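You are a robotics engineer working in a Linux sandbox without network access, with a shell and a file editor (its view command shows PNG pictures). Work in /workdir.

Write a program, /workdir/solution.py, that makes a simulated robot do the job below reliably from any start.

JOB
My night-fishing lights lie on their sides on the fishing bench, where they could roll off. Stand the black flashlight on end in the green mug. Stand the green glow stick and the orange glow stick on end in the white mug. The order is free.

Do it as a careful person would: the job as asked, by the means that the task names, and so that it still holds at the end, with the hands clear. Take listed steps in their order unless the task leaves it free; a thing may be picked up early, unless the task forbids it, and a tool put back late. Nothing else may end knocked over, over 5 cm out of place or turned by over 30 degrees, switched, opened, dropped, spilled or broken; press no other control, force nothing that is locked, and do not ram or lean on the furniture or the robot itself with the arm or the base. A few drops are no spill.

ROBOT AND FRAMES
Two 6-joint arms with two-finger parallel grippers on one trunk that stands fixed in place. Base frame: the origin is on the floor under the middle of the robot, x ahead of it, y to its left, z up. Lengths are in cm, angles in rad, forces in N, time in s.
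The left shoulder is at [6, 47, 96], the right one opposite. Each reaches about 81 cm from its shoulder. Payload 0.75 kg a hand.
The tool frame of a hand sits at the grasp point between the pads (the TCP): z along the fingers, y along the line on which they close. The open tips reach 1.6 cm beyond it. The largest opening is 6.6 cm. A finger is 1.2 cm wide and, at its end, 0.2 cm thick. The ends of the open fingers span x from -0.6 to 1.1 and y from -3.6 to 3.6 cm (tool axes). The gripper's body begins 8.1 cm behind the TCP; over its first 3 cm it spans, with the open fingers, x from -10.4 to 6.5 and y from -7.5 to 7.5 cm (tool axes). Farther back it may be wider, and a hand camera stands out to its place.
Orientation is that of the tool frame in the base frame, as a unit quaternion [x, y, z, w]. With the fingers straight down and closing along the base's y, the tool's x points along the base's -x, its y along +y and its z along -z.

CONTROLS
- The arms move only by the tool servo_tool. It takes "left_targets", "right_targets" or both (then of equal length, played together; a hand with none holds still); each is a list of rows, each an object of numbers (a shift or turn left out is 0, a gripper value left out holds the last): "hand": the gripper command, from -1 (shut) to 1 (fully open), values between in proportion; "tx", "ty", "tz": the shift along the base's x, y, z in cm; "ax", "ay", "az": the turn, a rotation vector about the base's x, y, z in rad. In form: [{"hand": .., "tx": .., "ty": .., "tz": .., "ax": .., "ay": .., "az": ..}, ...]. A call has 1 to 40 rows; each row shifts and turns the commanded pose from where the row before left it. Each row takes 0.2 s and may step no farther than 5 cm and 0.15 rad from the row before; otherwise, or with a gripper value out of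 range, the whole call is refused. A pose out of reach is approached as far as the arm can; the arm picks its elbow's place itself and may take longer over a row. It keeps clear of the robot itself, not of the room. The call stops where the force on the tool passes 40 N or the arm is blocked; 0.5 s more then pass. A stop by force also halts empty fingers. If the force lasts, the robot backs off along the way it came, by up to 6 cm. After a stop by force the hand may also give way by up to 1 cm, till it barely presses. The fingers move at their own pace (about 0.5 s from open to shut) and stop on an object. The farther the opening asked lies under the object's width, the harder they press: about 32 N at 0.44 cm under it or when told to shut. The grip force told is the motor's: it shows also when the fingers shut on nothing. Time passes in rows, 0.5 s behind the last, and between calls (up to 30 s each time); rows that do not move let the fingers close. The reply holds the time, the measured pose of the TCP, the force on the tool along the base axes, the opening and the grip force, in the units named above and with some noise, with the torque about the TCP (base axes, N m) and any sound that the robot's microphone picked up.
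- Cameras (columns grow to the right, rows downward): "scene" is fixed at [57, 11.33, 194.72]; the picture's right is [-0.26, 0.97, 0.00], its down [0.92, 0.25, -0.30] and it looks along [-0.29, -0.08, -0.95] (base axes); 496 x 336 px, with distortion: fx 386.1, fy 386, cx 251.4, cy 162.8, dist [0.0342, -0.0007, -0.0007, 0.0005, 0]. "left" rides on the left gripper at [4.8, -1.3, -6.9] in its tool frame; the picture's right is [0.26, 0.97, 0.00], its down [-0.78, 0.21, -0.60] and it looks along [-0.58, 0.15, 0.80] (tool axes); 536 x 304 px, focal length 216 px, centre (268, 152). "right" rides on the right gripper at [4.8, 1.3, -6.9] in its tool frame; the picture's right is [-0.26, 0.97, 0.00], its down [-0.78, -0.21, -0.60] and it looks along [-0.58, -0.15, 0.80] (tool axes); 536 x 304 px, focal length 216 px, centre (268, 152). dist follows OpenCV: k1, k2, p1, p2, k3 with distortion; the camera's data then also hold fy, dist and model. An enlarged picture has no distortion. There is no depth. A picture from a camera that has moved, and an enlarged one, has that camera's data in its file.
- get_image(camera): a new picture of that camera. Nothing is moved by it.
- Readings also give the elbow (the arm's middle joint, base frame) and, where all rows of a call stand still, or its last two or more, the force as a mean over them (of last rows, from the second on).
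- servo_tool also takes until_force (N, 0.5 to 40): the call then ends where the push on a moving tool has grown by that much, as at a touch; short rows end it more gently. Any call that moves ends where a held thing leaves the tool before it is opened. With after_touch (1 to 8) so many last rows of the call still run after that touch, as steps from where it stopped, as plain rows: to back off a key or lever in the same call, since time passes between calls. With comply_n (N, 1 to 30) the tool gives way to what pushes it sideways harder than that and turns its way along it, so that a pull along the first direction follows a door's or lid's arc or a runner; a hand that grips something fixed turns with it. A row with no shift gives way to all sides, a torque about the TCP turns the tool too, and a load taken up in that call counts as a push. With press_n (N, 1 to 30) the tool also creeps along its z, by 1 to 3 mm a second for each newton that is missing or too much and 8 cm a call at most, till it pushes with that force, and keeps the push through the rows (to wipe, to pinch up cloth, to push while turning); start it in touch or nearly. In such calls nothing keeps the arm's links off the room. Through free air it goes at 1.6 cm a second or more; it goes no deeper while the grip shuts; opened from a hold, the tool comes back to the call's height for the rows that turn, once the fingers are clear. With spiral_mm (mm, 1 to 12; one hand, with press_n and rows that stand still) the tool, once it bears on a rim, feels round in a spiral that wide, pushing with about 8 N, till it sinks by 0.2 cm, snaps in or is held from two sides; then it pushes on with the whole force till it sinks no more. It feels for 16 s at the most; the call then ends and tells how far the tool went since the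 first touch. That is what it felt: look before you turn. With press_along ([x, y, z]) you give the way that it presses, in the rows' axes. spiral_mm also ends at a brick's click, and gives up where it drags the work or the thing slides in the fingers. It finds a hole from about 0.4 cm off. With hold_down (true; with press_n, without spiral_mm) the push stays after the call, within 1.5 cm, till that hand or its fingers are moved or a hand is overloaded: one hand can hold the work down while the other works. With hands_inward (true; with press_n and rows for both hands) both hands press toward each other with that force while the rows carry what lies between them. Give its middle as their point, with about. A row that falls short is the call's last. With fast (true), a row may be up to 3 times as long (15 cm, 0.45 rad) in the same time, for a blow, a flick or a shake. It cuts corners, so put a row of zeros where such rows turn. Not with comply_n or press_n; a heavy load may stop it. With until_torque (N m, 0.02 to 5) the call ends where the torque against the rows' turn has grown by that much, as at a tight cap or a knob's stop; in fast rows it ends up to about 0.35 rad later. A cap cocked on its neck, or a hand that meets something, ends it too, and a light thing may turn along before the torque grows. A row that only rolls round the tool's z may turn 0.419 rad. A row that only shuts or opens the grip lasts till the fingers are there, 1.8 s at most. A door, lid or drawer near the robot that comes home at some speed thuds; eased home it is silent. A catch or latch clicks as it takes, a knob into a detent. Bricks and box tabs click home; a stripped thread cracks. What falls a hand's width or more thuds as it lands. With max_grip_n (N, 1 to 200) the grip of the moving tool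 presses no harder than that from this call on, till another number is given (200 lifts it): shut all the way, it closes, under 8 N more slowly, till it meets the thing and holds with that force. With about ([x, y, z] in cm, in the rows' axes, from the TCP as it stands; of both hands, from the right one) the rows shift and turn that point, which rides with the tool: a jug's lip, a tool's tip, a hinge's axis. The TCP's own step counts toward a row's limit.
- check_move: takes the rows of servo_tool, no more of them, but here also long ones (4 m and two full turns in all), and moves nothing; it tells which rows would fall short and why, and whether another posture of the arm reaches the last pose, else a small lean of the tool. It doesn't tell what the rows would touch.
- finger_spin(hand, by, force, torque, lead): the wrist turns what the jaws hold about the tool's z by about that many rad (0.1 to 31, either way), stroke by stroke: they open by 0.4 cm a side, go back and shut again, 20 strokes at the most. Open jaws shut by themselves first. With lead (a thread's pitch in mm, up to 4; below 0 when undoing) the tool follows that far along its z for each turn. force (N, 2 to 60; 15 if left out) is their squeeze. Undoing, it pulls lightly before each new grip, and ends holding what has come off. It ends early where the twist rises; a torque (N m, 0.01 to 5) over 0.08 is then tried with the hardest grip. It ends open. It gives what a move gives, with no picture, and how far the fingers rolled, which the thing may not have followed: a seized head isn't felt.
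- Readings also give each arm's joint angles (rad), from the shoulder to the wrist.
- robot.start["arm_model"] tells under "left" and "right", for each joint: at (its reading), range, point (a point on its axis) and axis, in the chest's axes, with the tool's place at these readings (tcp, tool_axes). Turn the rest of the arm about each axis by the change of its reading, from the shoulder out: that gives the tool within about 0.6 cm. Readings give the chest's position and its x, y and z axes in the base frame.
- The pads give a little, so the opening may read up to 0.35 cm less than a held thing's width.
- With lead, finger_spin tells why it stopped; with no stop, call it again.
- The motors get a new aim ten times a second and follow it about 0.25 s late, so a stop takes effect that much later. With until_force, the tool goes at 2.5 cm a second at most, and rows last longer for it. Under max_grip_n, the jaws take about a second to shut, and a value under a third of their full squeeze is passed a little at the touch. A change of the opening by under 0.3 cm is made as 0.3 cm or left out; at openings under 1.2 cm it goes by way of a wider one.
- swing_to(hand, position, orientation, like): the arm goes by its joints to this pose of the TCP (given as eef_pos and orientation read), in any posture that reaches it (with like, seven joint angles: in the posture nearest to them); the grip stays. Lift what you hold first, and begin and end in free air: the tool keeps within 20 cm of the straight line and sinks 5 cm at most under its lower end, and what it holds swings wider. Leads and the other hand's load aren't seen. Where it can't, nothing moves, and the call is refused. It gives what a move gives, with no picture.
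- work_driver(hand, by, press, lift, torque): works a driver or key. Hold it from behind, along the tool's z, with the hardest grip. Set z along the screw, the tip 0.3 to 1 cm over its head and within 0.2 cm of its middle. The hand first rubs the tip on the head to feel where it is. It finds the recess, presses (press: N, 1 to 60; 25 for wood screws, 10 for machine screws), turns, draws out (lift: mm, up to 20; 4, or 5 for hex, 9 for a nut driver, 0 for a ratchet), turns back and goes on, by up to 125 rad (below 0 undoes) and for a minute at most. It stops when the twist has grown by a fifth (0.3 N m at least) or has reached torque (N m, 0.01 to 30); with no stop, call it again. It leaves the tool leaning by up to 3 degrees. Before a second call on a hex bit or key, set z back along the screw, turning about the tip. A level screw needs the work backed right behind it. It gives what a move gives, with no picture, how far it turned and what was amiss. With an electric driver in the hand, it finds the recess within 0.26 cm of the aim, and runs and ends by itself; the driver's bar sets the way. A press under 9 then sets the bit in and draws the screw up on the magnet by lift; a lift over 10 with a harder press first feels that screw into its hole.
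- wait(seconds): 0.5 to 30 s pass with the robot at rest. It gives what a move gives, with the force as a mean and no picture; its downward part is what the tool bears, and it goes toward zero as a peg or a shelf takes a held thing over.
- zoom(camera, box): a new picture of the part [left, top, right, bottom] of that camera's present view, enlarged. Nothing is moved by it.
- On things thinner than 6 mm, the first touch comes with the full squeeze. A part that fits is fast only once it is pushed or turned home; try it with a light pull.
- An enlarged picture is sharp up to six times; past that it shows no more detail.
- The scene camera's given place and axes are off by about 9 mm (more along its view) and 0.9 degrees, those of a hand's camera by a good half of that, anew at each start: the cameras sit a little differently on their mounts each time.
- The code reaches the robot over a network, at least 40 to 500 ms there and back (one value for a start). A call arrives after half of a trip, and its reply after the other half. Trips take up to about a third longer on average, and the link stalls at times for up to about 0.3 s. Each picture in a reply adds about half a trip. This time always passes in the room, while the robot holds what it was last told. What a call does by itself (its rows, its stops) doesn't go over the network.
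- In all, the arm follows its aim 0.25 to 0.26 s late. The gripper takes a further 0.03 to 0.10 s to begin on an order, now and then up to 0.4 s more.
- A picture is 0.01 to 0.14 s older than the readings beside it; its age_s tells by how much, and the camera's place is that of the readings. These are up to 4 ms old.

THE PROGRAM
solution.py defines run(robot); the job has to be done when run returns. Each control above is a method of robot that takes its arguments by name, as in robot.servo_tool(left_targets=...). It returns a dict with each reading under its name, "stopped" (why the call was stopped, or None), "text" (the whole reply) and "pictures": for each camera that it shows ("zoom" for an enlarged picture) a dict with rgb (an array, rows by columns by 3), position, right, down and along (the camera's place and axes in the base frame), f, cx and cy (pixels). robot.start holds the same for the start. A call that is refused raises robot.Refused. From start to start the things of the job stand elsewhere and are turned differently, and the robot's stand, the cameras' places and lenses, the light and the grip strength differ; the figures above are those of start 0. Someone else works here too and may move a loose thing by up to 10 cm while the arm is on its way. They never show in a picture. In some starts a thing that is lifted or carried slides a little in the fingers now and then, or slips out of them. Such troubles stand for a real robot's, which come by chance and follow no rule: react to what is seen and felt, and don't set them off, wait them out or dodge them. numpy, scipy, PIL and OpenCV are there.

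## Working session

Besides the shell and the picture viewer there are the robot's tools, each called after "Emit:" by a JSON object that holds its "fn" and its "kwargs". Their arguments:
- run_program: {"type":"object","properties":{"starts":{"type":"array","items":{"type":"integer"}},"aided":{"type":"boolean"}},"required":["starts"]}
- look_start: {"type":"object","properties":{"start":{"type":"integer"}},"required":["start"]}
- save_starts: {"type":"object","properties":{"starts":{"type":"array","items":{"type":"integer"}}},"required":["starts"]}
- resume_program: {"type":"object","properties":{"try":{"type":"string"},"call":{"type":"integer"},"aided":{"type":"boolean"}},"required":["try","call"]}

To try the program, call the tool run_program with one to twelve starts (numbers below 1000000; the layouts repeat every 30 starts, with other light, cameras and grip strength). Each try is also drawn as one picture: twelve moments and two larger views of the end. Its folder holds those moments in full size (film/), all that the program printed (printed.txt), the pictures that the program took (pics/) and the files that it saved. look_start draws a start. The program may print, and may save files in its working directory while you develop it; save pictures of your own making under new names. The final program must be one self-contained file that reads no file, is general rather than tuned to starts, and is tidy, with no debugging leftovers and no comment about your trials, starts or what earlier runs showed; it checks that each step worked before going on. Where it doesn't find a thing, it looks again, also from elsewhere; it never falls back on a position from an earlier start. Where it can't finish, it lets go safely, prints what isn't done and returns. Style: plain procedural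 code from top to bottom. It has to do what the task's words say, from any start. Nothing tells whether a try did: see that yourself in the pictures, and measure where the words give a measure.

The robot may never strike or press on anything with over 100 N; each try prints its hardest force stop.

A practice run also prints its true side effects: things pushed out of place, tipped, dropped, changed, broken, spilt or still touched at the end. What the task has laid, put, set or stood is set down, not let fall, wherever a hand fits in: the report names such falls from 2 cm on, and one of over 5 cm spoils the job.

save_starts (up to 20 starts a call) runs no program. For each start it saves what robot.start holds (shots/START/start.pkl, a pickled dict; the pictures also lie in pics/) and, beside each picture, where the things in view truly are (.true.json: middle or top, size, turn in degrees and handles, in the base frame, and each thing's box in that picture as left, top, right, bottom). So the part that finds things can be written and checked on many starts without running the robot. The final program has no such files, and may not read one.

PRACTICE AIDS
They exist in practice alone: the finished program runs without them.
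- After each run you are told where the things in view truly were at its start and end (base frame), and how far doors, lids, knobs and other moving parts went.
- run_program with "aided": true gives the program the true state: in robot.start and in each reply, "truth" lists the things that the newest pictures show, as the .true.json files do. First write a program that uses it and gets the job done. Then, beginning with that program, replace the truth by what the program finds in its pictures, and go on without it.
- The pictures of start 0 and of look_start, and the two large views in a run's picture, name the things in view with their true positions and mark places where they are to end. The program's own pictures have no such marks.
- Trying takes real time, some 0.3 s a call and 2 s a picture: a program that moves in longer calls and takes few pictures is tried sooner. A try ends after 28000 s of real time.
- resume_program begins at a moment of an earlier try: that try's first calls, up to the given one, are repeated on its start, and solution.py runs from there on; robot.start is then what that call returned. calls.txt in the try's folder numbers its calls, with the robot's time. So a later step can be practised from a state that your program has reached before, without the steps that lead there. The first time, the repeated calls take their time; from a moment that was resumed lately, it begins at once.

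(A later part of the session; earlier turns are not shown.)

```bash
cd /workdir; cat src/e_survey.py
```

```text
# ---------------------------------------------------------------- finding the things

def scene_view(robot, world, box=None):
    """A picture from the scene camera, or an enlarged part of it, with the parked hands masked."""
    if box is None:
        view = make_view(robot.get_image(camera="scene")["pictures"]["scene"])
    else:
        view = make_view(robot.zoom(camera="scene", box=box)["pictures"]["zoom"])
    view["pose"] = view["pose"][0] + world["scene_shift"], view["pose"][1]
    for hand in SIDE:
        hide(view, place(park_pose(hand), np.vstack([ball[:3] + ring(ball[3] + 2, 8) for ball in hand_balls(hand, FULL_OPENING)])))
    return view


def enlarge(robot, world, view, point):
    size = np.array(view["hidden"].shape[::-1])
    middle = np.clip(project(view, point), size / 8, size * 7 / 8)
    return scene_view(robot, world, np.r_[middle - size / 8, middle + size / 8].round().astype(int).tolist())


def hand_view(robot, arm):
    """A picture from a hand's camera, with the fingers masked."""
    view = make_view(robot.get_image(camera=arm["hand"])["pictures"][arm["hand"]])
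    arm["read"] = chain(view["pose"], inverse(arm["given_mount"]))
    if arm["mount_fit"] < 0.85 and arm["width"] > FULL_OPENING - 0.1:
        calibrate_mount(view, arm)
    view["pose"] = chain(tool_pose(arm), arm["mount"])
    for side in (-1, 1):
        root = itertools.product((-3.6, 0.5), side * (arm["width"] / 2 + np.array([0.5, 5.0])), (-5.0, -8.0))
        for part in (finger_corners(side, arm["width"], -5.5), list(root)):
            hide(view, place(tool_pose(arm), part), margin=4)
    return view


def calibrate_mount(view, arm):
    """Find how the camera truly sits on the hand from where the open fingers show."""
    def outlines(at):
        parts = [silhouette(view, at, finger_corners(side, arm["width"], -2.5), "flashlight", 120) for side in (-1, 1)]
        return [(points[points[:, 2] > -2.2], outward[points[:, 2] > -2.2], cue) for points, outward, cue in parts]

    tool, _, quality = fit_pose(view, outlines, arm["read"], 0.6, 0.01, 28)
    if quality > arm["mount_fit"]:
        arm.update(mount=chain(inverse(tool), view["pose"]), mount_fit=quality)


def note_mug(world, view, centre, taken=()):
    """Tell which mug it is that has its rim there, find its handle and note it; gives its name."""
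    green, _, points = overhead(view, "green", MUG_RIM - 2, around(centre, 8), 0.2)
    name = "green mug" if green[apart(points, centre) < 8].mean() > 0.015 else "white mug"
    view = dict(view, hidden=view["hidden"].copy())
    hide(view, centre + mug_corners())
    headings = np.arange(72) * np.pi / 36
    pixels = project(view, centre - 1.5 * UP + np.arange(4.5, 7.4, 0.2)[:, None, None] * level(headings))
    seen = sample(view["hidden"], pixels, 1.0) == 0
    cover = (sample(view["cues"]["cool"], pixels) * seen).sum(0) / (seen.sum(0) + 1)
    score = sum(weight * np.roll(cover, by) for by, weight in ((-5, -1), (-1, 0.5), (0, 1), (1, 0.5), (5, -1)))
    if name not in taken:
        if name in world["things"]:
            carry_along(world, name, centre)
        world["things"][name] = centre, turn(headings[np.argmax(score)] * UP)
    return name


def known_mugs(world):
    return [name for name in MUGS if name in world["things"]]


def find_mugs(robot, world, view):
    """Find the mugs in the scene camera's view, confirming each in an enlarged picture."""
    fits, noted = [], []
    for guess, score in spot_mugs(view, (bench_edge(view), *BENCH_AREA[1:]), 5):
        pose, share, _ = fit_mug(view, guess, [1, 1, 0.03], 0.01, 3)
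        expected = any(np.linalg.norm(pose[0] - world["things"][name][0]) < 4 for name in known_mugs(world))
        fits.append((score + share + 0.3 * expected, pose))
    for score, pose in sorted(fits, key=lambda fit: -fit[0])[:2]:
        if score > 0.92:
            close = enlarge(robot, world, view, pose[0] - 3 * UP)
            noted.append(note_mug(world, close, fit_mug(close, pose, [1, 1, 0.03], 0.01, 6)[0][0], noted))


def carry_along(world, mug, centre):
    """Note a mug's new place, and that of the lights in it."""
    shift = centre - world["things"][mug][0]
    for name in [mug] + [name for name in world["standing"] if LIGHTS[name]["mug"] == mug]:
        world["things"][name] = world["things"][name][0] + shift, world["things"][name][1]


def name_light(view, pose, cue):
    """Which light a fitted one is, by its colour."""
    if cue == "flashlight":
        return cue
    pixels = project(view, place(pose, np.linspace(-0.8, 0.8, 12)[:, None, None] * light_corners("green stick")))
    return max(("green stick", "orange stick"), key=lambda name: sample(view["cues"][name], pixels).sum())


def find_lying(robot, world, view):
    """Find the lights that lie on the bench, confirming each in an enlarged picture.

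    Places in a mug are passed over, and so are those at which a hand has twice found nothing.
    """
    found, best = {}, {name: 1.25 if name in world["placed"] else 1.0 for name in LIGHTS}
    for names in (["flashlight"], ["green stick", "orange stick"]):
        kind, cue = names[0], LIGHTS[names[0]]["cue"]
        fits = [fit_light(view, kind, cue, nearby(guess, 1.5, 0.12), [1, 1, 0.03], [0.1, 0.02], 3)
                for guess in spot_lights(view, kind, bench_edge(view), 5)]
        for guess, share, _ in sorted(fits, key=lambda fit: -fit[1]):
            in_mug = any(apart(guess[0], world["things"][mug][0]) < MUG_RADIUS + 1 for mug in known_mugs(world))
            vacant = sum(apart(guess[0], spot) < 2 for spot in world["vacant"]) >= 2
            if share > 0.35 and not in_mug and not vacant and min(best[name] for name in names) < 1.4:
                close, guesses = enlarge(robot, world, view, guess[0]), nearby(laid_level(guess), 1.2, 0.1)
                pose, share, _ = fit_light(close, kind, cue, guesses, [0.6, 0.6, 0.03], [0.1, 0.02], 8)
                name, evidence = name_light(close, pose, cue), share + light_contrast(close, kind, cue, pose)
                if share > 0.45 and evidence > best[name]:
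                    found[name], best[name] = laid_level(pose), evidence
    return found


def laid_level(pose, about=0.0):
    """A fitted light turned level about a point of its axis."""
    heading = np.arctan2(pose[1][1, 2], pose[1][0, 2])
    return lying(place(pose, about * UP) - about * level(heading), heading)


def survey(robot, world):
    """Map the bench from the scene camera; the mugs and what stands in them are kept where they don't show."""
    view = scene_view(robot, world)
    find_mugs(robot, world, view)
    found = find_lying(robot, world, view)
    world["standing"] = [name for name in world["standing"] if name not in found]
    world["things"] = {name: world["things"][name] for name in known_mugs(world) + world["standing"]} | found
    world["clutter"] = map_clutter(view, world["things"])


def locate_mug(arm, view, world, name, reach):
    """Find a mug in a hand's view, within reach of where it was; gives the middle of its rim or None.

    As the mug stands upright, its seeming tilt is the hand's error, and is taken out.
    """
    centre = world["things"][name][0]
    others = [world["things"][other][0] for other in known_mugs(world) if other != name]
    fits = [fit_mug(view, (centre, np.eye(3)), [1, 1, 0.6], 0.05, 16)]
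    if fits[0][1] < 0.4 or fits[0][2] < 0.7:
        fits += [fit_mug(view, pose, [1, 1, 0.6], 0.05, 10) for pose, _ in spot_mugs(view, around(centre, reach), 3)]
    fits = [(pose, share, quality) for pose, share, quality in fits
            if share > 0.24 and share * quality > 0.14 and all(np.linalg.norm(pose[0] - other) > 6 for other in others)]
    if not fits:
        return None
    mug = max(fits, key=lambda fit: fit[1] + fit[2])[0]
    fix, (position, rotation) = turn(np.cross(mug[1][:, 2], UP)), tool_pose(arm)
    arm["twist"] = arm["read"][1].T @ fix @ rotation
    view["pose"] = chain(tool_pose(arm), arm["mount"])
    return position + fix @ (mug[0] - position)


def look_down_on(robot, world, arm, point):
    """Take a hand's picture from above a point, or give None where the hand can't get."""
    hand = arm["hand"]
    x, y, _ = point - shoulder(hand)
    for tilt, heading, distance in itertools.product((0.0, 0.25, 0.5), (0.0, np.arctan2(y, x)), (12, 17)):
        rotation = turn(heading * UP) @ turn([0, -tilt, 0]) @ park_pose(hand)[1]
        goal = joints_for(hand, [(np.r_[point[:2], MUG_RIM] - rotation @ [-5, 0, distance], rotation)])
        if headroom(goal) > 0.05 and clearance(world, hand, goal, FULL_OPENING)[0] > 2.5:
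            if swing(robot, world, arm, goal[0]):
                return hand_view(robot, arm)
    return None


def nearer_arm(arms, point):
    return arms["left" if point[1] > 0 else "right"]


def calibrate_scene(robot, world, arms):
    """Look at a mug with a hand, and shift the scene camera and its map so that both agree."""
    for name in known_mugs(world):
        arm = nearer_arm(arms, world["things"][name][0])
        view = look_down_on(robot, world, arm, world["things"][name][0])
        centre = None if view is None else locate_mug(arm, view, world, name, 12)
        park(robot, world, arm)
        if centre is not None and np.linalg.norm(centre - world["things"][name][0]) < 6:
            shift = (centre - world["things"][name][0]) * [1, 1, 0]
            world["scene_shift"] = world["scene_shift"] + shift
            world["things"] = {thing: (pose[0] + shift, pose[1]) for thing, pose in world["things"].items()}
            clutter = world["clutter"]
            clutter.update(eye=clutter["eye"] + shift, origin=clutter["origin"] + shift, edge=clutter["edge"] + shift[0])
            return True
    return False


def note_if_standing(arm, view, world, name):
    """Look for a light in its mug in a hand's view, and note how it stands there."""
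    light = LIGHTS[name]
    centre = locate_mug(arm, view, world, light["mug"], 6)
    if centre is not None:
        carry_along(world, light["mug"], centre)
    centre = world["things"][light["mug"]][0]
    spots = np.vstack([np.zeros((1, 3)), ring(0.5, 6), ring(1, 12)]) * (MUG_BORE - light["radius"])
    depth = UP * (MUG_RIM - MUG_FLOOR)
    guesses = [upright(centre - depth + foot, unit(foot - top - depth), name) for foot in spots for top in spots]
    pose, _, quality = fit_light(view, name, "shade" if name == "flashlight" else name, guesses, [0.7, 0.7, 0.3], 0.1, 12)
    inside = apart(pose[0], centre) < MUG_BORE and pose[1][2, 2] < -0.8
    top = project(view, place(pose, np.outer(np.linspace(-0.5, -0.17, 12) * light["length"], UP)))
    seen = sample(view["hidden"], top, 1.0) == 0
    if inside and quality > 0.3 and np.sum(sample(view["cues"][name], top) * seen) > 0.5 * max(seen.sum(), 5):
        world["things"][name] = pose
        world["standing"].append(name)
    return name in world["standing"]


def note_missing(view, world):
    """Look on the bench in a hand's view for the things whose place isn't known, and note them."""
    edge = world["clutter"]["edge"]
    if len(known_mugs(world)) < len(MUGS):
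        for guess, _ in spot_mugs(view, (edge, *BENCH_AREA[1:]), 3):
            pose, share, quality = fit_mug(view, guess, [1, 1, 0.3], 0.03, 10)
            if share > 0.4 and quality > 0.5:
                note_mug(world, view, np.r_[pose[0][:2], MUG_RIM], known_mugs(world))
    for name in LIGHTS:
        for guess in spot_lights(view, name, edge, 3) if name not in world["things"] else ():
            pose, share, _ = fit_light(view, name, name, nearby(guess, 1.5, 0.12), [1, 1, 0.5], [0.1, 0.05], 8)
            if share > 0.5 and share + light_contrast(view, name, name, pose) > 1.1:
                position, rotation = laid_level(pose)
                world["things"].setdefault(name, (np.r_[position[:2], guess[0][2]], rotation))


def search_by_hand(robot, world, arms):
    """Look with the hands for what the scene camera doesn't show: along the bench, then in the mugs.

    A light that was put into its mug is looked for there before it is believed to be elsewhere.
    """
    for y in (-35, -15, 12, 30):
        if len(world["things"]) < len(MUGS) + len(LIGHTS):
            point = np.array([world["clutter"]["edge"] + 10, y, BENCH])
            arm = nearer_arm(arms, point)
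            view = look_down_on(robot, world, arm, point)
            if view is not None:
                note_missing(view, world)
            park(robot, world, arm)
            world["clutter"] = map_clutter(scene_view(robot, world), world["things"])
    for name, light in LIGHTS.items():
        doubtful = name not in world["things"] or name in world["placed"]
        if doubtful and name not in world["standing"] and light["mug"] in world["things"]:
            point = world["things"][light["mug"]][0]
            arm = nearer_arm(arms, point)
            view = look_down_on(robot, world, arm, point)
            if view is not None:
                note_if_standing(arm, view, world, name)
            park(robot, world, arm)
```

```bash
cd /workdir; cat src/f_job.py; cat dev/wrap.py; cat dev/show.py dev/pick.py
```

```text
# ---------------------------------------------------------------- the job

def is_holding(arm):
    """Tell from the fingers' width whether the light is still between them."""
    if arm["held"] and abs(arm["width"] - (1.85 * LIGHTS[arm["held"][0]]["radius"] - 0.1)) > 0.55:
        print(f"The {arm['held'][0]} is not in the fingers.")
        arm["held"] = None
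    return arm["held"] is not None


def see_lying(robot, arm, plan, light, reach):
    """Find the light ahead of the fingers, within reach of where it was; gives its pose or None."""
    name, view = plan["name"], hand_view(robot, arm)
    pose, share, quality = fit_light(view, name, name, nearby(light, reach, 0.1), [1, 1, 0.4 + 0.4 * reach], 0.15, 14)
    pose = laid_level(pose, plan["inset"] - LIGHTS[name]["length"] / 2)
    moved = np.linalg.norm(chain(pose, plan["grip"])[0] - chain(light, plan["grip"])[0])
    return pose if share > 0.3 and quality > 0.45 and moved < reach + 0.8 else None


def top_unmoved(view, name, pose):
    """Tell whether the top of a held light still shows where it was."""
    points, outward, cue = silhouette(view, pose, light_corners(name), name)
    top = points[:, 2] < 0.1 - LIGHTS[name]["length"] / 2
    offset, strength, visible = find_edges(view, pose, (points[top], outward[top], cue), 6)
    return np.sum((strength > 0.3) & (abs(offset) < 3)) >= 0.4 * visible.sum()


def fit_held(view, name, before):
    """Fit a held light in the tool frame, taking the least slide that explains the picture; or give None."""
    def fit(guesses, bonus):
        pose, share, quality = fit_light(view, name, name, guesses, [0.3, 0.12, 0.3], [0.025, 0.04], 12)
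        return share + quality + bonus - 0.4 * (not top_unmoved(view, name, pose)), quality, pose

    fits, pivot = [fit([before], 0.15)], place(inverse(before), TIP) * UP
    for angle in np.arange(-0.84, 0.4, 0.12) if fits[0][1] < 0.8 else ():
        position, rotation = chain(before, chain((pivot, turn(angle * before[1][1])), (-pivot, np.eye(3))))
        guesses = [(position + along * rotation[:, 2] + depth * np.cross([0, 1, 0], rotation[:, 2]), rotation)
                   for along in range(-3, 3) for depth in (-0.5, 0, 0.5)]
        fits.append(fit(guesses, -0.4 * abs(angle)))
    _, quality, pose = max(fits, key=lambda fit: fit[0])
    return pose if quality > 0.45 else None


def see_held(robot, arm, over_wood=False):
    """Find how the light sits in the fingers now; gives the view, with the light masked, and whether it did.

    The flashlight's foot can't be told from a dark background, so unless it is over wood only its top is checked.
    """
    (name, before), view = arm["held"], hand_view(robot, arm)
    from_tool = dict(view, pose=arm["mount"])
    if name == "flashlight" and not over_wood:
        pose = before if top_unmoved(from_tool, name, before) else None
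    else:
        pose = fit_held(from_tool, name, before)
    arm.update(held=(name, pose or before), view=view)
    hide(view, place(chain(tool_pose(arm), arm["held"][1]), light_corners(name, 0.1)))
    return view, pose is not None


def take(robot, world, arm, plan):
    """Grip a lying light and lift it; tells whether it is in the hand."""
    name, light = plan["name"], plan["light"]
    world["tried"].append((name, arm["hand"], plan["slant"]))
    set_fingers(robot, arm, plan["opening"])
    if not swing(robot, world, arm, plan["start"]):
        return False
    for back, reach in zip(STATIONS[1:] + (0.9,), (2.5, 1.5, 1.0)):
        light = see_lying(robot, arm, plan, light, reach)
        if light is None:
            print(f"The {name} is not where it was.")
            world["vacant"].append(plan["light"][0])
            return False
        tool = chain(light, plan["grip"])
        if not go_to(robot, arm, backed(tool, back), 0.15 + 0.06 * back):
            print(f"The hand was held up on its way to the {name}.")
            return False
    touch_down(robot, arm, tool, 0.25)
    if not set_fingers(robot, arm, 0):
        follow(robot, arm, [raised(tool_pose(arm), 0.2)])
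        set_fingers(robot, arm, 0)
    arm["held"] = name, inverse(plan["grip"])
    if is_holding(arm):
        del world["things"][name]
        arm["taken"] = tool, (tool[0] + plan["lift"], tool[1])
        follow(robot, arm, [raised(tool, 1.5), arm["taken"][1]], 1.5)
    if is_holding(arm):
        see_held(robot, arm)
    return is_holding(arm)


def foot_of(tool, held):
    return place(chain(tool, held[1]), UP * LIGHTS[held[0]]["length"] / 2)


def release_pose(world, arm):
    """The tool pose, nearest to its present heading, that stands the held light in its mug.

    It is raised as far as is needed for the opening fingers to stay off the rim.
    """
    name, in_hand = arm["held"]
    offset, down = stand_spot(world, name)
    centre = world["things"][LIGHTS[name]["mug"]][0]
    facing = chain(tool_pose(arm), in_hand)[1][:, 0]
    light = upright(centre + offset - UP * (MUG_RIM - MUG_FLOOR), down, name, np.arctan2(facing[1], facing[0]))
    tool = chain(light, inverse(in_hand))
    fingers = np.vstack([finger_corners(side, arm["width"] + RELEASE, back)
                         for side in (-1, 1) for back in np.arange(-4, 1.6, 0.2)])
    fingers = place(tool, fingers) - centre
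    over_rim = fingers[np.hypot(fingers[:, 0], fingers[:, 1]) > MUG_BORE - 0.3]
    return raised(tool, max(0.0, 0.1 - over_rim[:, 2].min()))


def plan_looks(world, arm, hover):
    """Postures near the one over the mug that show the mug past the fingers and the held light against wood."""
    hand, name, looks = arm["hand"], arm["held"][0], []
    position, rotation, _ = arm_pose(hand, hover)
    ahead = unit(rotation[:, 2] * [1, 1, 0])
    aside, rim = np.cross(UP, ahead), world["things"][LIGHTS[name]["mug"]][0] + ring(MUG_RADIUS + 1.0)
    for back, side, rise, bow in itertools.product((0, 4, 8, 12), range(-12, 13, 4), (1, 5), (0, 0.25, 0.5)):
        tool = position - back * ahead + side * aside + rise * UP, turn(bow * aside) @ rotation
        camera, foot, joints = chain(tool, arm["mount"]), foot_of(tool, arm["held"]), joints_for(hand, [tool])
        seen = np.mean(sample(arm["view"]["hidden"], project(dict(arm["view"], pose=camera), rim), 1.0) == 0)
        backdrop = camera[0] + (foot - camera[0]) * (BENCH + 1 - camera[0][2]) / (foot[2] - camera[0][2])
        plain = min(gap_to_things(world, backdrop[None])[0], min(backdrop[0], foot[0]) - world["clutter"]["edge"] - 2)
        if headroom(joints) > 0.08 and clearance(world, hand, joints, arm["width"], arm["held"])[0] > 2:
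            score = min(seen, 0.9) + 0.08 * min(plain, 2) - 0.01 * (np.hypot(back, side) + rise) - 0.1 * bow
            looks.append((score, joints[0]))
    return [joints for _, joints in sorted(looks, key=lambda look: -look[0])]


def swing_to_first(robot, world, arm, goals):
    """Carry the held light to the first of some postures that it can get to."""
    return any(is_holding(arm) and swing(robot, world, arm, goal) for goal in goals[:4]) and is_holding(arm)


def find_mug_from_aside(robot, world, arm):
    """Carry the held light to where the hand sees its mug, from more sides if need be; gives its place or None."""
    hovers, eyes = plan_stands(world, arm["hand"], arm["held"], posture(arm)), []
    while hovers and len(eyes) < 3:
        looks = [joints for joints in plan_looks(world, arm, hovers[0])
                 if all(np.linalg.norm(arm_pose(arm["hand"], joints)[0] - eye) > 9 for eye in eyes)]
        if not swing_to_first(robot, world, arm, looks):
            break
        eyes.append(tool_pose(arm)[0])
        centre = locate_mug(arm, see_held(robot, arm, True)[0], world, LIGHTS[arm["held"][0]]["mug"], 14)
        if centre is not None:
            return centre
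    return None


def lower_into_mug(robot, world, arm):
    """Lower the held light into the mug below it, looking at both on the way; tells whether it got down."""
    name = arm["held"][0]
    mug, heights, reach = LIGHTS[name]["mug"], list(HEIGHTS), 4.5
    for _ in range(len(HEIGHTS) + 3):
        foot = foot_of(tool_pose(arm), arm["held"])
        outside = foot[2] > MUG_RIM - 1
        view, known = see_held(robot, arm)
        risen = foot_of(tool_pose(arm), arm["held"])[2] - foot[2]
        if (outside and not known) or (not outside and risen > 1.2):
            print(f"The {name} has slid in the fingers.")
            return False
        pose, share, quality = fit_mug_below(view, world["things"][mug], reach)
        if share > 0.1 and quality > 0.45:
            carry_along(world, mug, pose[0])
        elif outside:
            print(f"The {mug} doesn't show below the {name}.")
            return False
        tool, reach = release_pose(world, arm), 1.2
        off = foot_of(tool_pose(arm), arm["held"]) - foot_of(tool, arm["held"])
        astray = np.linalg.norm(off[:2])
        if astray > 5 or np.linalg.norm(turn_vector(tool[1] @ tool_pose(arm)[1].T)) > 0.3:
            return False
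        height = off[2] if astray > (2.0 if heights[0] == HEIGHTS[0] else 0.9) else heights.pop(0)
        if not (go_to(robot, arm, raised(tool, height)) and is_holding(arm)):
            print(f"The {name} did not get into the {mug}.")
            return False
        if not heights:
            touch_down(robot, arm, tool, LIGHTS[name]["sink"])
            return True
    return False


def stand(robot, world, arm):
    """Carry the held light to its mug and stand it in there; tells whether it was seen standing."""
    name, tried = arm["held"][0], []
    for _ in range(4):
        centre = find_mug_from_aside(robot, world, arm)
        if centre is None:
            return False
        carry_along(world, LIGHTS[name]["mug"], centre)
        hovers = plan_stands(world, arm["hand"], arm["held"], posture(arm))
        hovers.sort(key=lambda joints: sum(abs(joints - other).max() < 0.25 for other in tried))
        if not swing_to_first(robot, world, arm, hovers):
            return False
        tried.append(posture(arm))
        if lower_into_mug(robot, world, arm):
            let_go(robot, arm)
            world["placed"].append(name)
            return note_if_standing(arm, hand_view(robot, arm), world, name)
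        if is_holding(arm):
            depth = MUG_RIM - foot_of(tool_pose(arm), arm["held"])[2]
            follow(robot, arm, [raised(tool_pose(arm), max(0.5, depth + 3))], 1.0)
        if not is_holding(arm):
            return False
    return False


def let_go(robot, arm):
    """Open the fingers a little and draw them back from what they held."""
    set_fingers(robot, arm, arm["width"] + RELEASE)
    arm["held"] = None
    follow(robot, arm, [backed(tool_pose(arm), 5)], 0.8)
    set_fingers(robot, arm, FULL_OPENING)


def lay_down(robot, world, arm):
    """Lay the held light where it is easy to take up again, or else back where it was taken."""
    lays = itertools.islice(plan_lays(world, arm["hand"], arm["held"], arm["taken"][0][0]), 6)
    for tool, above in [(tool, raised(tool, LIFT)) for tool in lays] + [arm["taken"]]:
        if is_holding(arm) and swing(robot, world, arm, joints_for(arm["hand"], [above])[0]):
            break
    else:
        tool = tool_pose(arm)
    if is_holding(arm):
        lowest = place(chain(tool, arm["held"][1]), light_corners(arm["held"][0]))[:, 2].min()
        tool = raised(tool, max(0.0, BENCH - lowest - 0.3))
        go_to(robot, arm, raised(tool, 1.2))
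        touch_down(robot, arm, tool, 0.75)
        let_go(robot, arm)


def withdraw(robot, world, arm):
    """Bring an empty hand back from wherever it stopped."""
    position, rotation = tool_pose(arm)
    if position[2] < MUG_RIM:
        set_fingers(robot, arm, arm["width"] + RELEASE)
        follow(robot, arm, [backed((position, rotation), min(12, (position[2] - MUG_RIM - 2) / rotation[2, 2]))], 1.5)
    park(robot, world, arm)


def run(robot):
    arms = {hand: make_arm(robot, hand) for hand in SIDE}
    world = dict(things={}, placed=[], standing=[], tried=[], vacant=[], slack=0.0, scene_shift=np.zeros(3))
    for hand, arm in arms.items():
        calibrate_mount(make_view(robot.start["pictures"][hand]), arm)
        follow(robot, arm, [park_pose(hand)], 4)
    calibrated, idle = False, 0
    for _ in range(ROUNDS):
        survey(robot, world)
        calibrated = calibrated or calibrate_scene(robot, world, arms)
        search_by_hand(robot, world, arms)
        plan = plan_next(world)
        idle = 0 if plan else idle + 1
        if len(world["standing"]) == len(LIGHTS) or idle == 3:
            break
        if plan is not None:
            arm = arms[plan["hand"]]
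            if take(robot, world, arm, plan) and plan["direct"]:
                stand(robot, world, arm)
            if is_holding(arm):
                lay_down(robot, world, arm)
            withdraw(robot, world, arm)
    for name, light in LIGHTS.items():
        if name in world["standing"]:
            print(f"The {name} stands in the {light['mug']}.")
        else:
            print(f"Not done: the {name} does not stand in the {light['mug']}.")

# ======== dev logger
import pickle, time as _time, sys as _sys
np.set_printoptions(precision=2, suppress=True, linewidth=200)
_run, _LOG, _FITS, _OUT = run, [], [], open("dev.txt", "w")
def _p(*a): print(*a, file=_OUT, flush=True)
def print(*a, **k):
    import builtins
    builtins.print(*a, **k)
    if "file" not in k: builtins.print("!!", *a, file=_OUT, flush=True)
class _R:
    def __init__(s, robot): s.r, s.start, s.Refused = robot, robot.start, robot.Refused
    def __getattr__(s, name):
        def call(**k):
            out = getattr(s.r, name)(**k); _LOG.append((name, k, out))
            if out.get("stopped"): print("   STOPPED", len(_LOG) - 1, out["stopped"])
            return out
        return call
def _watch(name, show):
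    f = globals()[name]
    def g(*a, **k):
        r = f(*a, **k); s = show(r, *a, **k)
        if s: _p(f"[{len(_LOG)-1}] {name}:", s)
        return r
    globals()[name] = g
def _idx(view):
    return [i for i, l in enumerate(_LOG) if any(p["rgb"] is view["rgb"] for p in l[2].get("pictures", {}).values())][-1]
def _fit(r, view, corners, tag):
    _FITS.append((_idx(view), tag, project(view, place(r[0], corners)), r[1:], np.packbits(view["hidden"])))
    return None if view["f"] > 300 else f"{tag} {r[0][0]} z{r[0][1][:,2]} q {np.array(r[1:])}"
_watch("fit_light", lambda r, view, name, *a, **k: _fit(r, view, light_corners(name), name))
_watch("fit_mug", lambda r, view, *a, **k: _fit(r, view, np.vstack([ring(MUG_RADIUS), ring(MUG_RADIUS) - 9.5 * UP]), "mug"))
_watch("fit_mug_below", lambda r, view, *a, **k: _fit(r, view, mug_corners(), "mug"))
_watch("survey", lambda r, robot, w: str({n: p[0] for n, p in w["things"].items()}).replace("array", "") + str(w["standing"]))
_watch("calibrate_scene", lambda r, robot, w, arms: f"{r} {w['scene_shift']} {[round(a['mount_fit'],2) for a in arms.values()]}")
_watch("lower_into_mug", lambda r, *a: str(r))
_watch("locate_mug", lambda r, arm, *a: f"{r} twist {np.degrees(turn_vector(arm['twist']))}")
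_watch("plan_next", lambda p, w: p and f"{p['name']} {p['hand']} direct {p['direct']} slant {np.degrees(p['slant']):.0f} inset {p['inset']} y {p['grip'][1][:,1]} score {p['score']:.1f}")
_watch("go_to", lambda r, robot, arm, pose, *a, **k: f"{r} {pose[0]} err {arm['read'][0]-pose[0]} {np.degrees(np.linalg.norm(turn_vector(tool_pose(arm)[1]@pose[1].T))):.1f} misses {[round(float(np.linalg.norm(l[2][arm['hand']+'_eef_pos']-pose[0])),2) for l in itertools.takewhile(lambda l: l[0]=='servo_tool', _LOG[::-1][:4])][::-1]}")
_watch("swing", lambda r, robot, w, arm, *a: f"{r} {arm['read'][0]} q {posture(arm)}")
_watch("set_fingers", lambda r, robot, arm, o: f"{o:.1f} -> {arm['width']} at {arm['read'][0]} F {_LOG[-2][2].get(arm['hand']+'_contact_force')} play {1000*arm['play']}")
_watch("see_held", lambda r, robot, arm, *a: f"{r[1]} tip in light {place(inverse(arm['held'][1]), TIP)} slant {np.degrees(np.arccos(arm['held'][1][1][2,2])):.0f}")
_watch("touch_down", lambda r, robot, arm, pose, sink: f"z-nominal {[round(l[2][arm['hand']+'_eef_pos'][2]-float(pose[0][2]),2) for l in _LOG[-8:] if l[0]=='servo_tool']} Fz {[l[2][arm['hand']+'_contact_force'][2] for l in _LOG[-4:] if l[0]=='servo_tool']}")
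_watch("note_if_standing", lambda r, *a: str(r))
def run(robot):
    _LOG.append(("start", {}, robot.start)); t = _time.time()
    try: _run(_R(robot))
    finally:
        pickle.dump(_LOG, open("log.pkl", "wb")); pickle.dump(_FITS, open("fits.pkl", "wb")); _p("real time", round(_time.time() - t), "cpu", round(_time.process_time()))
import copy as _copy
_STATES = []
def _keep(name, grab):
    f = globals()[name]
    def g(*a, **k):
        arm, extra = grab(*a, **k)
        _STATES.append(dict(fn=name, i=len(_LOG), arm=_copy.deepcopy({x: y for x, y in arm.items() if x != "view"}), **_copy.deepcopy(extra)))
        return f(*a, **k)
    globals()[name] = g
_keep("see_held", lambda robot, arm, *a: (arm, {}))
_keep("note_if_standing", lambda arm, view, w, name: (arm, dict(things=w["things"], standing=w["standing"], name=name)))
_keep("locate_mug", lambda arm, view, w, name, reach: (arm, dict(things=w["things"], standing=w["standing"], name=name, reach=reach)))
_keep("release_pose", lambda w, arm: (arm, dict(things=w["things"], standing=w["standing"])))
_keep("plan_next", lambda w: ({}, dict(world=w)))
_keep("see_lying", lambda robot, arm, plan, light, reach: (arm, dict(plan=plan, light=light, reach=reach)))
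_run2 = run
def run(robot):
    try: _run2(robot)
    finally: pickle.dump(_STATES, open("states.pkl", "wb"))
"""show.py RUN first last [cols]: pictures of a run with the fits drawn"""
import sys; exec(open('/workdir/dev/load.py').read())
d=glob.glob(f'/workdir/runs/{sys.argv[1]}')[0]; L=pickle.load(open(d+'/log.pkl','rb')); F=pickle.load(open(d+'/fits.pkl','rb'))
a,b=int(sys.argv[2]),int(sys.argv[3]); kinds=sys.argv[4] if len(sys.argv)>4 else 'lr'; ims=[]
for i,l in enumerate(L):
    for k,p in l[2].get('pictures',{}).items():
        if a<=i<=b and k[0] in kinds and i>0:
            im=p['rgb'].copy(); t=''
            for j,tag,px,q,h in F:
                if j==i:
                    H=np.unpackbits(h)[:im.shape[0]*im.shape[1]].reshape(im.shape[:2]); cv2.drawContours(im,cv2.findContours(H,cv2.RETR_LIST,cv2.CHAIN_APPROX_NONE)[0],-1,(0,120,255),1)
                    cv2.polylines(im,[cv2.convexHull((np.clip(px,-1e4,1e4)*8).astype(np.int32))],True,(255,0,255) if q[1]>.45 else (255,0,0),1,cv2.LINE_AA,3); t+=f' {tag[:3]} {q[0]:.2f}/{q[1]:.2f}'
            cv2.putText(im,f'{i}{t}',(3,14),0,.45,(255,255,255),3); cv2.putText(im,f'{i}{t}',(3,14),0,.45,(0,0,0),1); ims.append(im)
tile(ims,3)
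"""pick.py RUN:i,j,k RUN:... [cols]: chosen pictures with fits"""
import sys; exec(open('/workdir/dev/load.py').read())
ims=[]; cols=3
for a in sys.argv[1:]:
    if ':' not in a: cols=int(a); continue
    r,ix=a.split(':'); d=glob.glob(f'/workdir/runs/{r}')[0]; L=pickle.load(open(d+'/log.pkl','rb')); F=pickle.load(open(d+'/fits.pkl','rb'))
    for i in map(int,ix.split(',')):
        for k,p in L[i][2].get('pictures',{}).items():
            im=p['rgb'].copy(); t=''
            for j,tag,px,q,h in F:
                if j==i:
                    cv2.polylines(im,[cv2.convexHull((np.clip(px,-1e4,1e4)*8).astype(np.int32))],True,(255,0,255) if q[1]>.45 else (255,0,0),1,cv2.LINE_AA,3); t+=f' {tag[:2]} {q[0]:.2f}/{q[1]:.2f}'.replace('0.','.')
            cv2.putText(im,f'{i}{t}',(3,14),0,.42,(255,255,255),3); cv2.putText(im,f'{i}{t}',(3,14),0,.42,(0,0,0),1); ims.append(im)
tile(ims,cols)
```

```bash
cd /workdir; d=$(ls -d runs/012_start20*); echo $d; ls $d; sed -n 1,90p $d/dev.txt | cut -c1-210
```

```text
runs/012_start20
calls.txt
dev.txt
film
film.png
fits.pkl
log.pkl
pics
printed.txt
solution.py
states.pkl
[8] survey: {'green mug': ([48.04, -4.39, 97.5 ]), 'white mug': ([50.23, 10.87, 97.5 ]), 'flashlight': ([ 38.63, -20.44,  89.9 ]), 'orange stick': ([46.99, 25.85, 88.7 ]), 'green stick': ([38.07, -6.8 , 88.7 ])
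[9] swing: True [ 42.28 -10.21 106.96] q [ 0.79  0.4   1.   -0.    1.5   0.01]
[10] fit_mug: mug [47.58 -5.78 97.4 ] z[-0.02  0.02  1.  ] q [0.58 0.58]
[10] fit_mug: mug [47.25 -6.16 97.68] z[-0.04 -0.02  1.  ] q [0.72 0.72]
[10] fit_mug: mug [46.21  4.93 97.52] z[ 0. -0.  1.] q [0.12 0.19]
[10] fit_mug: mug [56.98 -2.58 97.46] z[ 0. -0.  1.] q [0.03 0.03]
[10] locate_mug: [46.85 -6.36 97.4 ] twist [-0.85  2.59  0.22]
[11] swing: True [ 29.43 -46.68 116.58] q [ 0.02 -0.36  1.57 -0.    1.92  0.01]
[11] calibrate_scene: True [-1.19 -1.97  0.  ] [np.float64(0.97), np.float64(0.98)]
[11] plan_next: orange stick left direct True slant 67 inset 3.0 y [0. 1. 0.] score 4.7
[12] set_fingers: 4.0 -> 4.0 at [ 30.41  47.18 116.28] F [-2.7, -0.8, -0.9] play [ 4. 16. 10.  4.  4.  4.]
[13] swing: True [ 37.97  30.96 102.41] q [ 0.38 -0.22  1.98  0.18  1.03 -0.45]
[14] fit_light: orange stick [45.39 24.07 89.02] z[ 0.7  -0.71 -0.08] q [1. 1.]
[15] go_to: True [40.42 29.1  96.88] err [ 0.05 -0.13 -0.07] 0.1 misses [0.15]
[16] fit_light: orange stick [44.33 24.79 89.45] z[ 0.69 -0.72 -0.03] q [0.64 0.82]
[17] go_to: True [40.49 28.76 93.41] err [-0.02 -0.2  -0.09] 0.4 misses [0.22]
[18] fit_light: orange stick [46.1  23.88 89.55] z[ 0.66 -0.75  0.07] q [0.35 0.35]
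!! The orange stick is not where it was.
[19] set_fingers: 5.1 -> 5.1 at [40.44 28.58 93.21] F None play [ 4. 16. 10.  4.  4.  4.]
[21] swing: True [ 30.79  46.97 116.5 ] q [ 0.02 -0.31  1.54 -0.02  1.91 -0.  ]
[27] survey: {'green mug': ([46.85, -6.36, 97.5 ]), 'white mug': ([49.04,  8.91, 97.5 ]), 'flashlight': ([ 37.43, -22.41,  89.9 ]), 'orange stick': ([53.36, 18.81, 88.7 ]), 'green stick': ([36.88, -8.77, 88.7 ]
[27] plan_next: orange stick left direct True slant 60 inset 3.0 y [0. 1. 0.] score 5.0
[28] set_fingers: 4.0 -> 4.0 at [ 30.73  47.   116.73] F None play [ 4. 16. 10.  4.  4.  4.]
[29] swing: True [ 44.61  26.8  100.73] q [ 0.39 -0.02  1.85  0.26  0.85 -0.5 ]
[30] fit_light: orange stick [52.68 18.9  88.93] z[ 0.7  -0.71 -0.08] q [1. 1.]
[31] go_to: True [47.04 24.61 96.39] err [-0.15 -0.13 -0.02] 0.3 misses [0.2]
[32] fit_light: orange stick [52.59 18.69 89.05] z[ 0.7  -0.71 -0.08] q [0.97 0.97]
[33] go_to: True [48.37 23.   93.05] err [-0.    0.29 -0.06] 0.2 misses [0.3]
[34] fit_light: orange stick [52.67 18.46 88.84] z[ 0.7  -0.71 -0.07] q [0.83 0.83]
[35] go_to: True [49.19 22.02 91.  ] err [-0.02 -0.03 -0.04] 0.4 misses [0.05]
[38] touch_down: z-nominal [6.15, 2.77, 0.74, 0.15, -0.3, -0.42] Fz [-0.3, 0.9, 5.7, -2.6]
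[39] set_fingers: 0.0 -> 1.46 at [49.26 21.92 89.86] F [-4.6, -0.2, -2.6] play [ 4.   16.    6.07  4.    4.    6.71]
!!    STOPPED 40 stopped in row 7 (left hand): the held thing left the tool; the commanded pose is now the measured one
!! The orange stick is not in the fingers.
[41] swing: True [ 30.16  47.01 116.54] q [ 0.01 -0.33  1.56 -0.01  1.91  0.01]
[47] survey: {'green mug': ([46.85, -6.36, 97.5 ]), 'white mug': ([49.04,  8.92, 97.5 ]), 'flashlight': ([ 37.43, -22.41,  89.9 ]), 'orange stick': ([49.84, 16.65, 88.7 ]), 'green stick': ([36.88, -8.77, 88.7 ]
[47] plan_next: orange stick left direct True slant 60 inset 3.0 y [0. 1. 0.] score 4.4
[48] set_fingers: 4.0 -> 4.0 at [ 30.14  47.02 116.69] F None play [ 4.   16.    6.07  4.    4.    6.71]
[49] swing: True [ 40.27  23.93 101.07] q [ 0.55 -0.11  1.95  0.11  0.8  -0.19]
[50] fit_light: orange stick [49.26 16.81 89.11] z[ 0.76 -0.65 -0.08] q [0.99 0.99]
[51] go_to: True [43.14 22.   96.56] err [-0.29 -0.09 -0.02] 0.6 misses [0.3]
[52] fit_light: orange stick [49.08 16.66 89.26] z[ 0.76 -0.64 -0.09] q [0.93 0.93]
[53] go_to: True [44.48 20.55 93.31] err [ 0.06  0.16 -0.08] 0.5 misses [0.19]
[54] fit_light: orange stick [49.25 16.4  88.97] z[ 0.76 -0.64 -0.08] q [0.97 0.97]
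[55] go_to: True [45.45 19.62 91.15] err [-0.07 -0.08 -0.01] 0.4 misses [0.11]
[58] touch_down: z-nominal [6.17, 2.86, 0.77, -0.04, -0.07, -0.16] Fz [0.3, 0.7, 5.6, -3.0]
[59] set_fingers: 0.0 -> 1.45 at [45.86 19.36 90.2 ] F [-2.6, 2.3, -3.0] play [ 3.85 16.    7.37  7.98  4.    8.  ]
[61] fit_light: orange stick [-3.36 -0.03  3.26] z[-0.87  0.01  0.5 ] q [0.08 0.18]
[61] fit_light: orange stick [-4.34 -0.01 -0.77] z[-0.95  0.   -0.31] q [0.14 0.45]
[61] fit_light: orange stick [-4.51  0.02  0.27] z[-0.98 -0.01 -0.2 ] q [0.13 0.41]
[61] fit_light: orange stick [-4.53  0.    0.38] z[-1.   -0.   -0.07] q [0.14 0.41]
[61] fit_light: orange stick [-4.71  0.03  1.91] z[-1.   -0.01  0.04] q [0.15 0.43]
[61] fit_light: orange stick [-4.67  0.04  2.46] z[-0.99 -0.01  0.16] q [0.16 0.48]
[61] fit_light: orange stick [-4.5   0.    2.63] z[-0.96  0.    0.27] q [0.18 0.52]
[61] fit_light: orange stick [-4.28  0.02  3.54] z[-0.92 -0.01  0.39] q [0.17 0.5 ]
[61] fit_light: orange stick [-3.95 -0.    3.72] z[-0.87 -0.    0.49] q [0.2  0.55]
[61] fit_light: orange stick [-3.51  0.01  4.55] z[-0.8 -0.   0.6] q [0.24 0.66]
[61] fit_light: orange stick [-3.03 -0.02  5.09] z[-0.73 -0.    0.69] q [0.39 1.  ]
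[61] fit_light: orange stick [-2.56 -0.    5.44] z[-0.66  0.01  0.76] q [0.38 0.87]
[61] see_held: True tip in light [-0.23  0.03 -4.82] slant 46
[62] swing: True [ 38.18   3.75 114.47] q [ 1.15  0.57  0.59 -0.64  1.71 -2.15]
[63] fit_light: orange stick [-3.01 -0.03  5.07] z[-0.72 -0.    0.69] q [0.39 1.  ]
[63] see_held: True tip in light [-0.21  0.04 -4.79] slant 46
[63] fit_mug: mug [49.36  9.15 98.29] z[-0.01 -0.01  1.  ] q [0.71 0.81]
[63] locate_mug: [49.12  8.94 98.05] twist [-0.58 -0.86 -0.41]
[64] swing: True [ 49.81   9.14 113.57] q [ 0.88  0.47  0.81 -0.52  1.33 -2.33]
[65] fit_light: orange stick [-3.02 -0.04  5.17] z[-0.72 -0.01  0.7 ] q [0.38 1.  ]
[65] see_held: True tip in light [-0.25  0.03 -4.87] slant 46
[65] fit_mug_below: mug [50.33  7.6  98.05] z[ 0. -0.  1.] q [0.08 0.46]
!! The white mug doesn't show below the orange stick.
[65] lower_into_mug: False
[67] swing: True [ 37.19   2.07 116.1 ] q [ 1.19  0.49  0.7  -0.67  1.56 -2.12]
[68] fit_light: orange stick [-2.99 -0.05  5.17] z[-0.72 -0.01  0.7 ] q [0.39 1.03]
[68] see_held: True tip in light [-0.25  0.03 -4.85] slant 46
[68] fit_mug: mug [48.94  8.9  98.38] z[-0.01 -0.    1.  ] q [0.69 0.83]
[68] locate_mug: [48.79  8.85 98.26] twist [-0.71 -1.33 -0.54]
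[69] swing: True [ 49.3    9.56 113.37] q [ 0.81  0.34  1.03 -0.32  1.13 -2.61]
[70] fit_light: orange stick [-2.97 -0.06  5.16] z[-0.71 -0.01  0.7 ] q [0.39 1.03]
[70] see_held: True tip in light [-0.24  0.04 -4.83] slant 45
[70] fit_mug_below: mug [48.95  7.95 98.22] z[-0. -0.  1.] q [0.07 0.41]
!! The white mug doesn't show below the orange stick.
[70] lower_into_mug: False
[72] swing: True [ 38.02   0.76 115.87] q [ 1.14  0.41  0.85 -0.53  1.35 -2.33]
[73] fit_light: orange stick [-2.96 -0.05  5.19] z[-0.71 -0.01  0.7 ] q [0.39 1.  ]
[73] see_held: True tip in light [-0.26  0.02 -4.85] slant 45
[73] fit_mug: mug [48.78  8.92 98.4 ] z[ 0.   -0.01  1.  ] q [0.6  0.79]
[73] locate_mug: [48.79  8.71 98.31] twist [-1.19 -1.08 -0.99]
[74] swing: True [ 49.55   9.24 119.08] q [ 0.81  0.46  0.63 -0.29  1.38 -2.69]
[75] fit_light: orange stick [-2.96 -0.06  5.21] z[-0.71 -0.01  0.71] q [0.39 1.  ]
[75] see_held: True tip in light [-0.26  0.03 -4.86] slant 45
```

```bash
cd /workdir; python3 dev/show.py '012_start20*' 58 90 l; cat dev/load.py
```

```text
import glob, pickle, json, time
exec(''.join(open(f).read() for f in sorted(glob.glob('/workdir/src/*.py'))))
np.set_printoptions(precision=2,suppress=True,linewidth=200)
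def shot(s): return pickle.load(open(f'/workdir/shots/{s}/start.pkl','rb'))
def named(T):
    o={}
    st=sorted([t for t in T if t['name']=='glow stick'],key=lambda t:t['centre'][1]); mg=sorted([t for t in T if t['name']=='mug'],key=lambda t:t['centre'][1])
    for t in T:
        if t['name']=='flashlight': o['flashlight']=lying(t['centre'],np.radians(t['yaw']))
    if len(st)==2:
        for n,t in zip(('green stick','orange stick'),st): o[n]=lying(t['centre'],np.radians(t['yaw']))
    if len(mg)==2:
        for n,t in zip(MUGS,mg):
            a=np.radians(t['yaw']); c=np.array(t['centre'])-1.87*level(a); c[2]=MUG_RIM; o[n]=(c,turn(a*UP))
    return o
def truth(s): return named(json.load(open(f'/workdir/shots/{s}/pics/000_scene.true.json'))['things'])
def drawhull(im,view,pose,corners,col=(255,0,255),K=1):
    px=(project(view,place(pose,corners))+.5)*K-.5
    cv2.polylines(im,[cv2.convexHull((np.clip(px,-1e4,1e4)*8).astype(np.int32))],True,col,1,cv2.LINE_AA,3)
def tile(ims,n,path='/workdir/dev/v.png'):
    H=max(i.shape[0] for i in ims); W=max(i.shape[1] for i in ims); o=np.zeros((H*((len(ims)+n-1)//n),W*n,3),np.uint8)
    for k,i in enumerate(ims):
        if i.ndim==2: i=np.dstack([np.clip(i*255,0,255).astype(np.uint8)]*3)
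        o[k//n*H:k//n*H+i.shape[0],k%n*W:k%n*W+i.shape[1]]=i
    cv2.imwrite(path,o[:,:,::-1])
def log(r): return pickle.load(open(glob.glob(f'/workdir/runs/{r}*/log.pkl')[0],'rb'))
class Replay:
    """serves logged pictures in order"""
    def __init__(s,L,i=1): s.L,s.i,s.start=L,i,L[0][2]
    def nxt(s,name):
        while s.L[s.i][0]!=name: s.i+=1
        s.i+=1; return s.L[s.i-1][2]
    def get_image(s,**k): return s.nxt('get_image')
    def zoom(s,**k): return s.nxt('zoom')
    def servo_tool(s,**k): return s.nxt('servo_tool')
```

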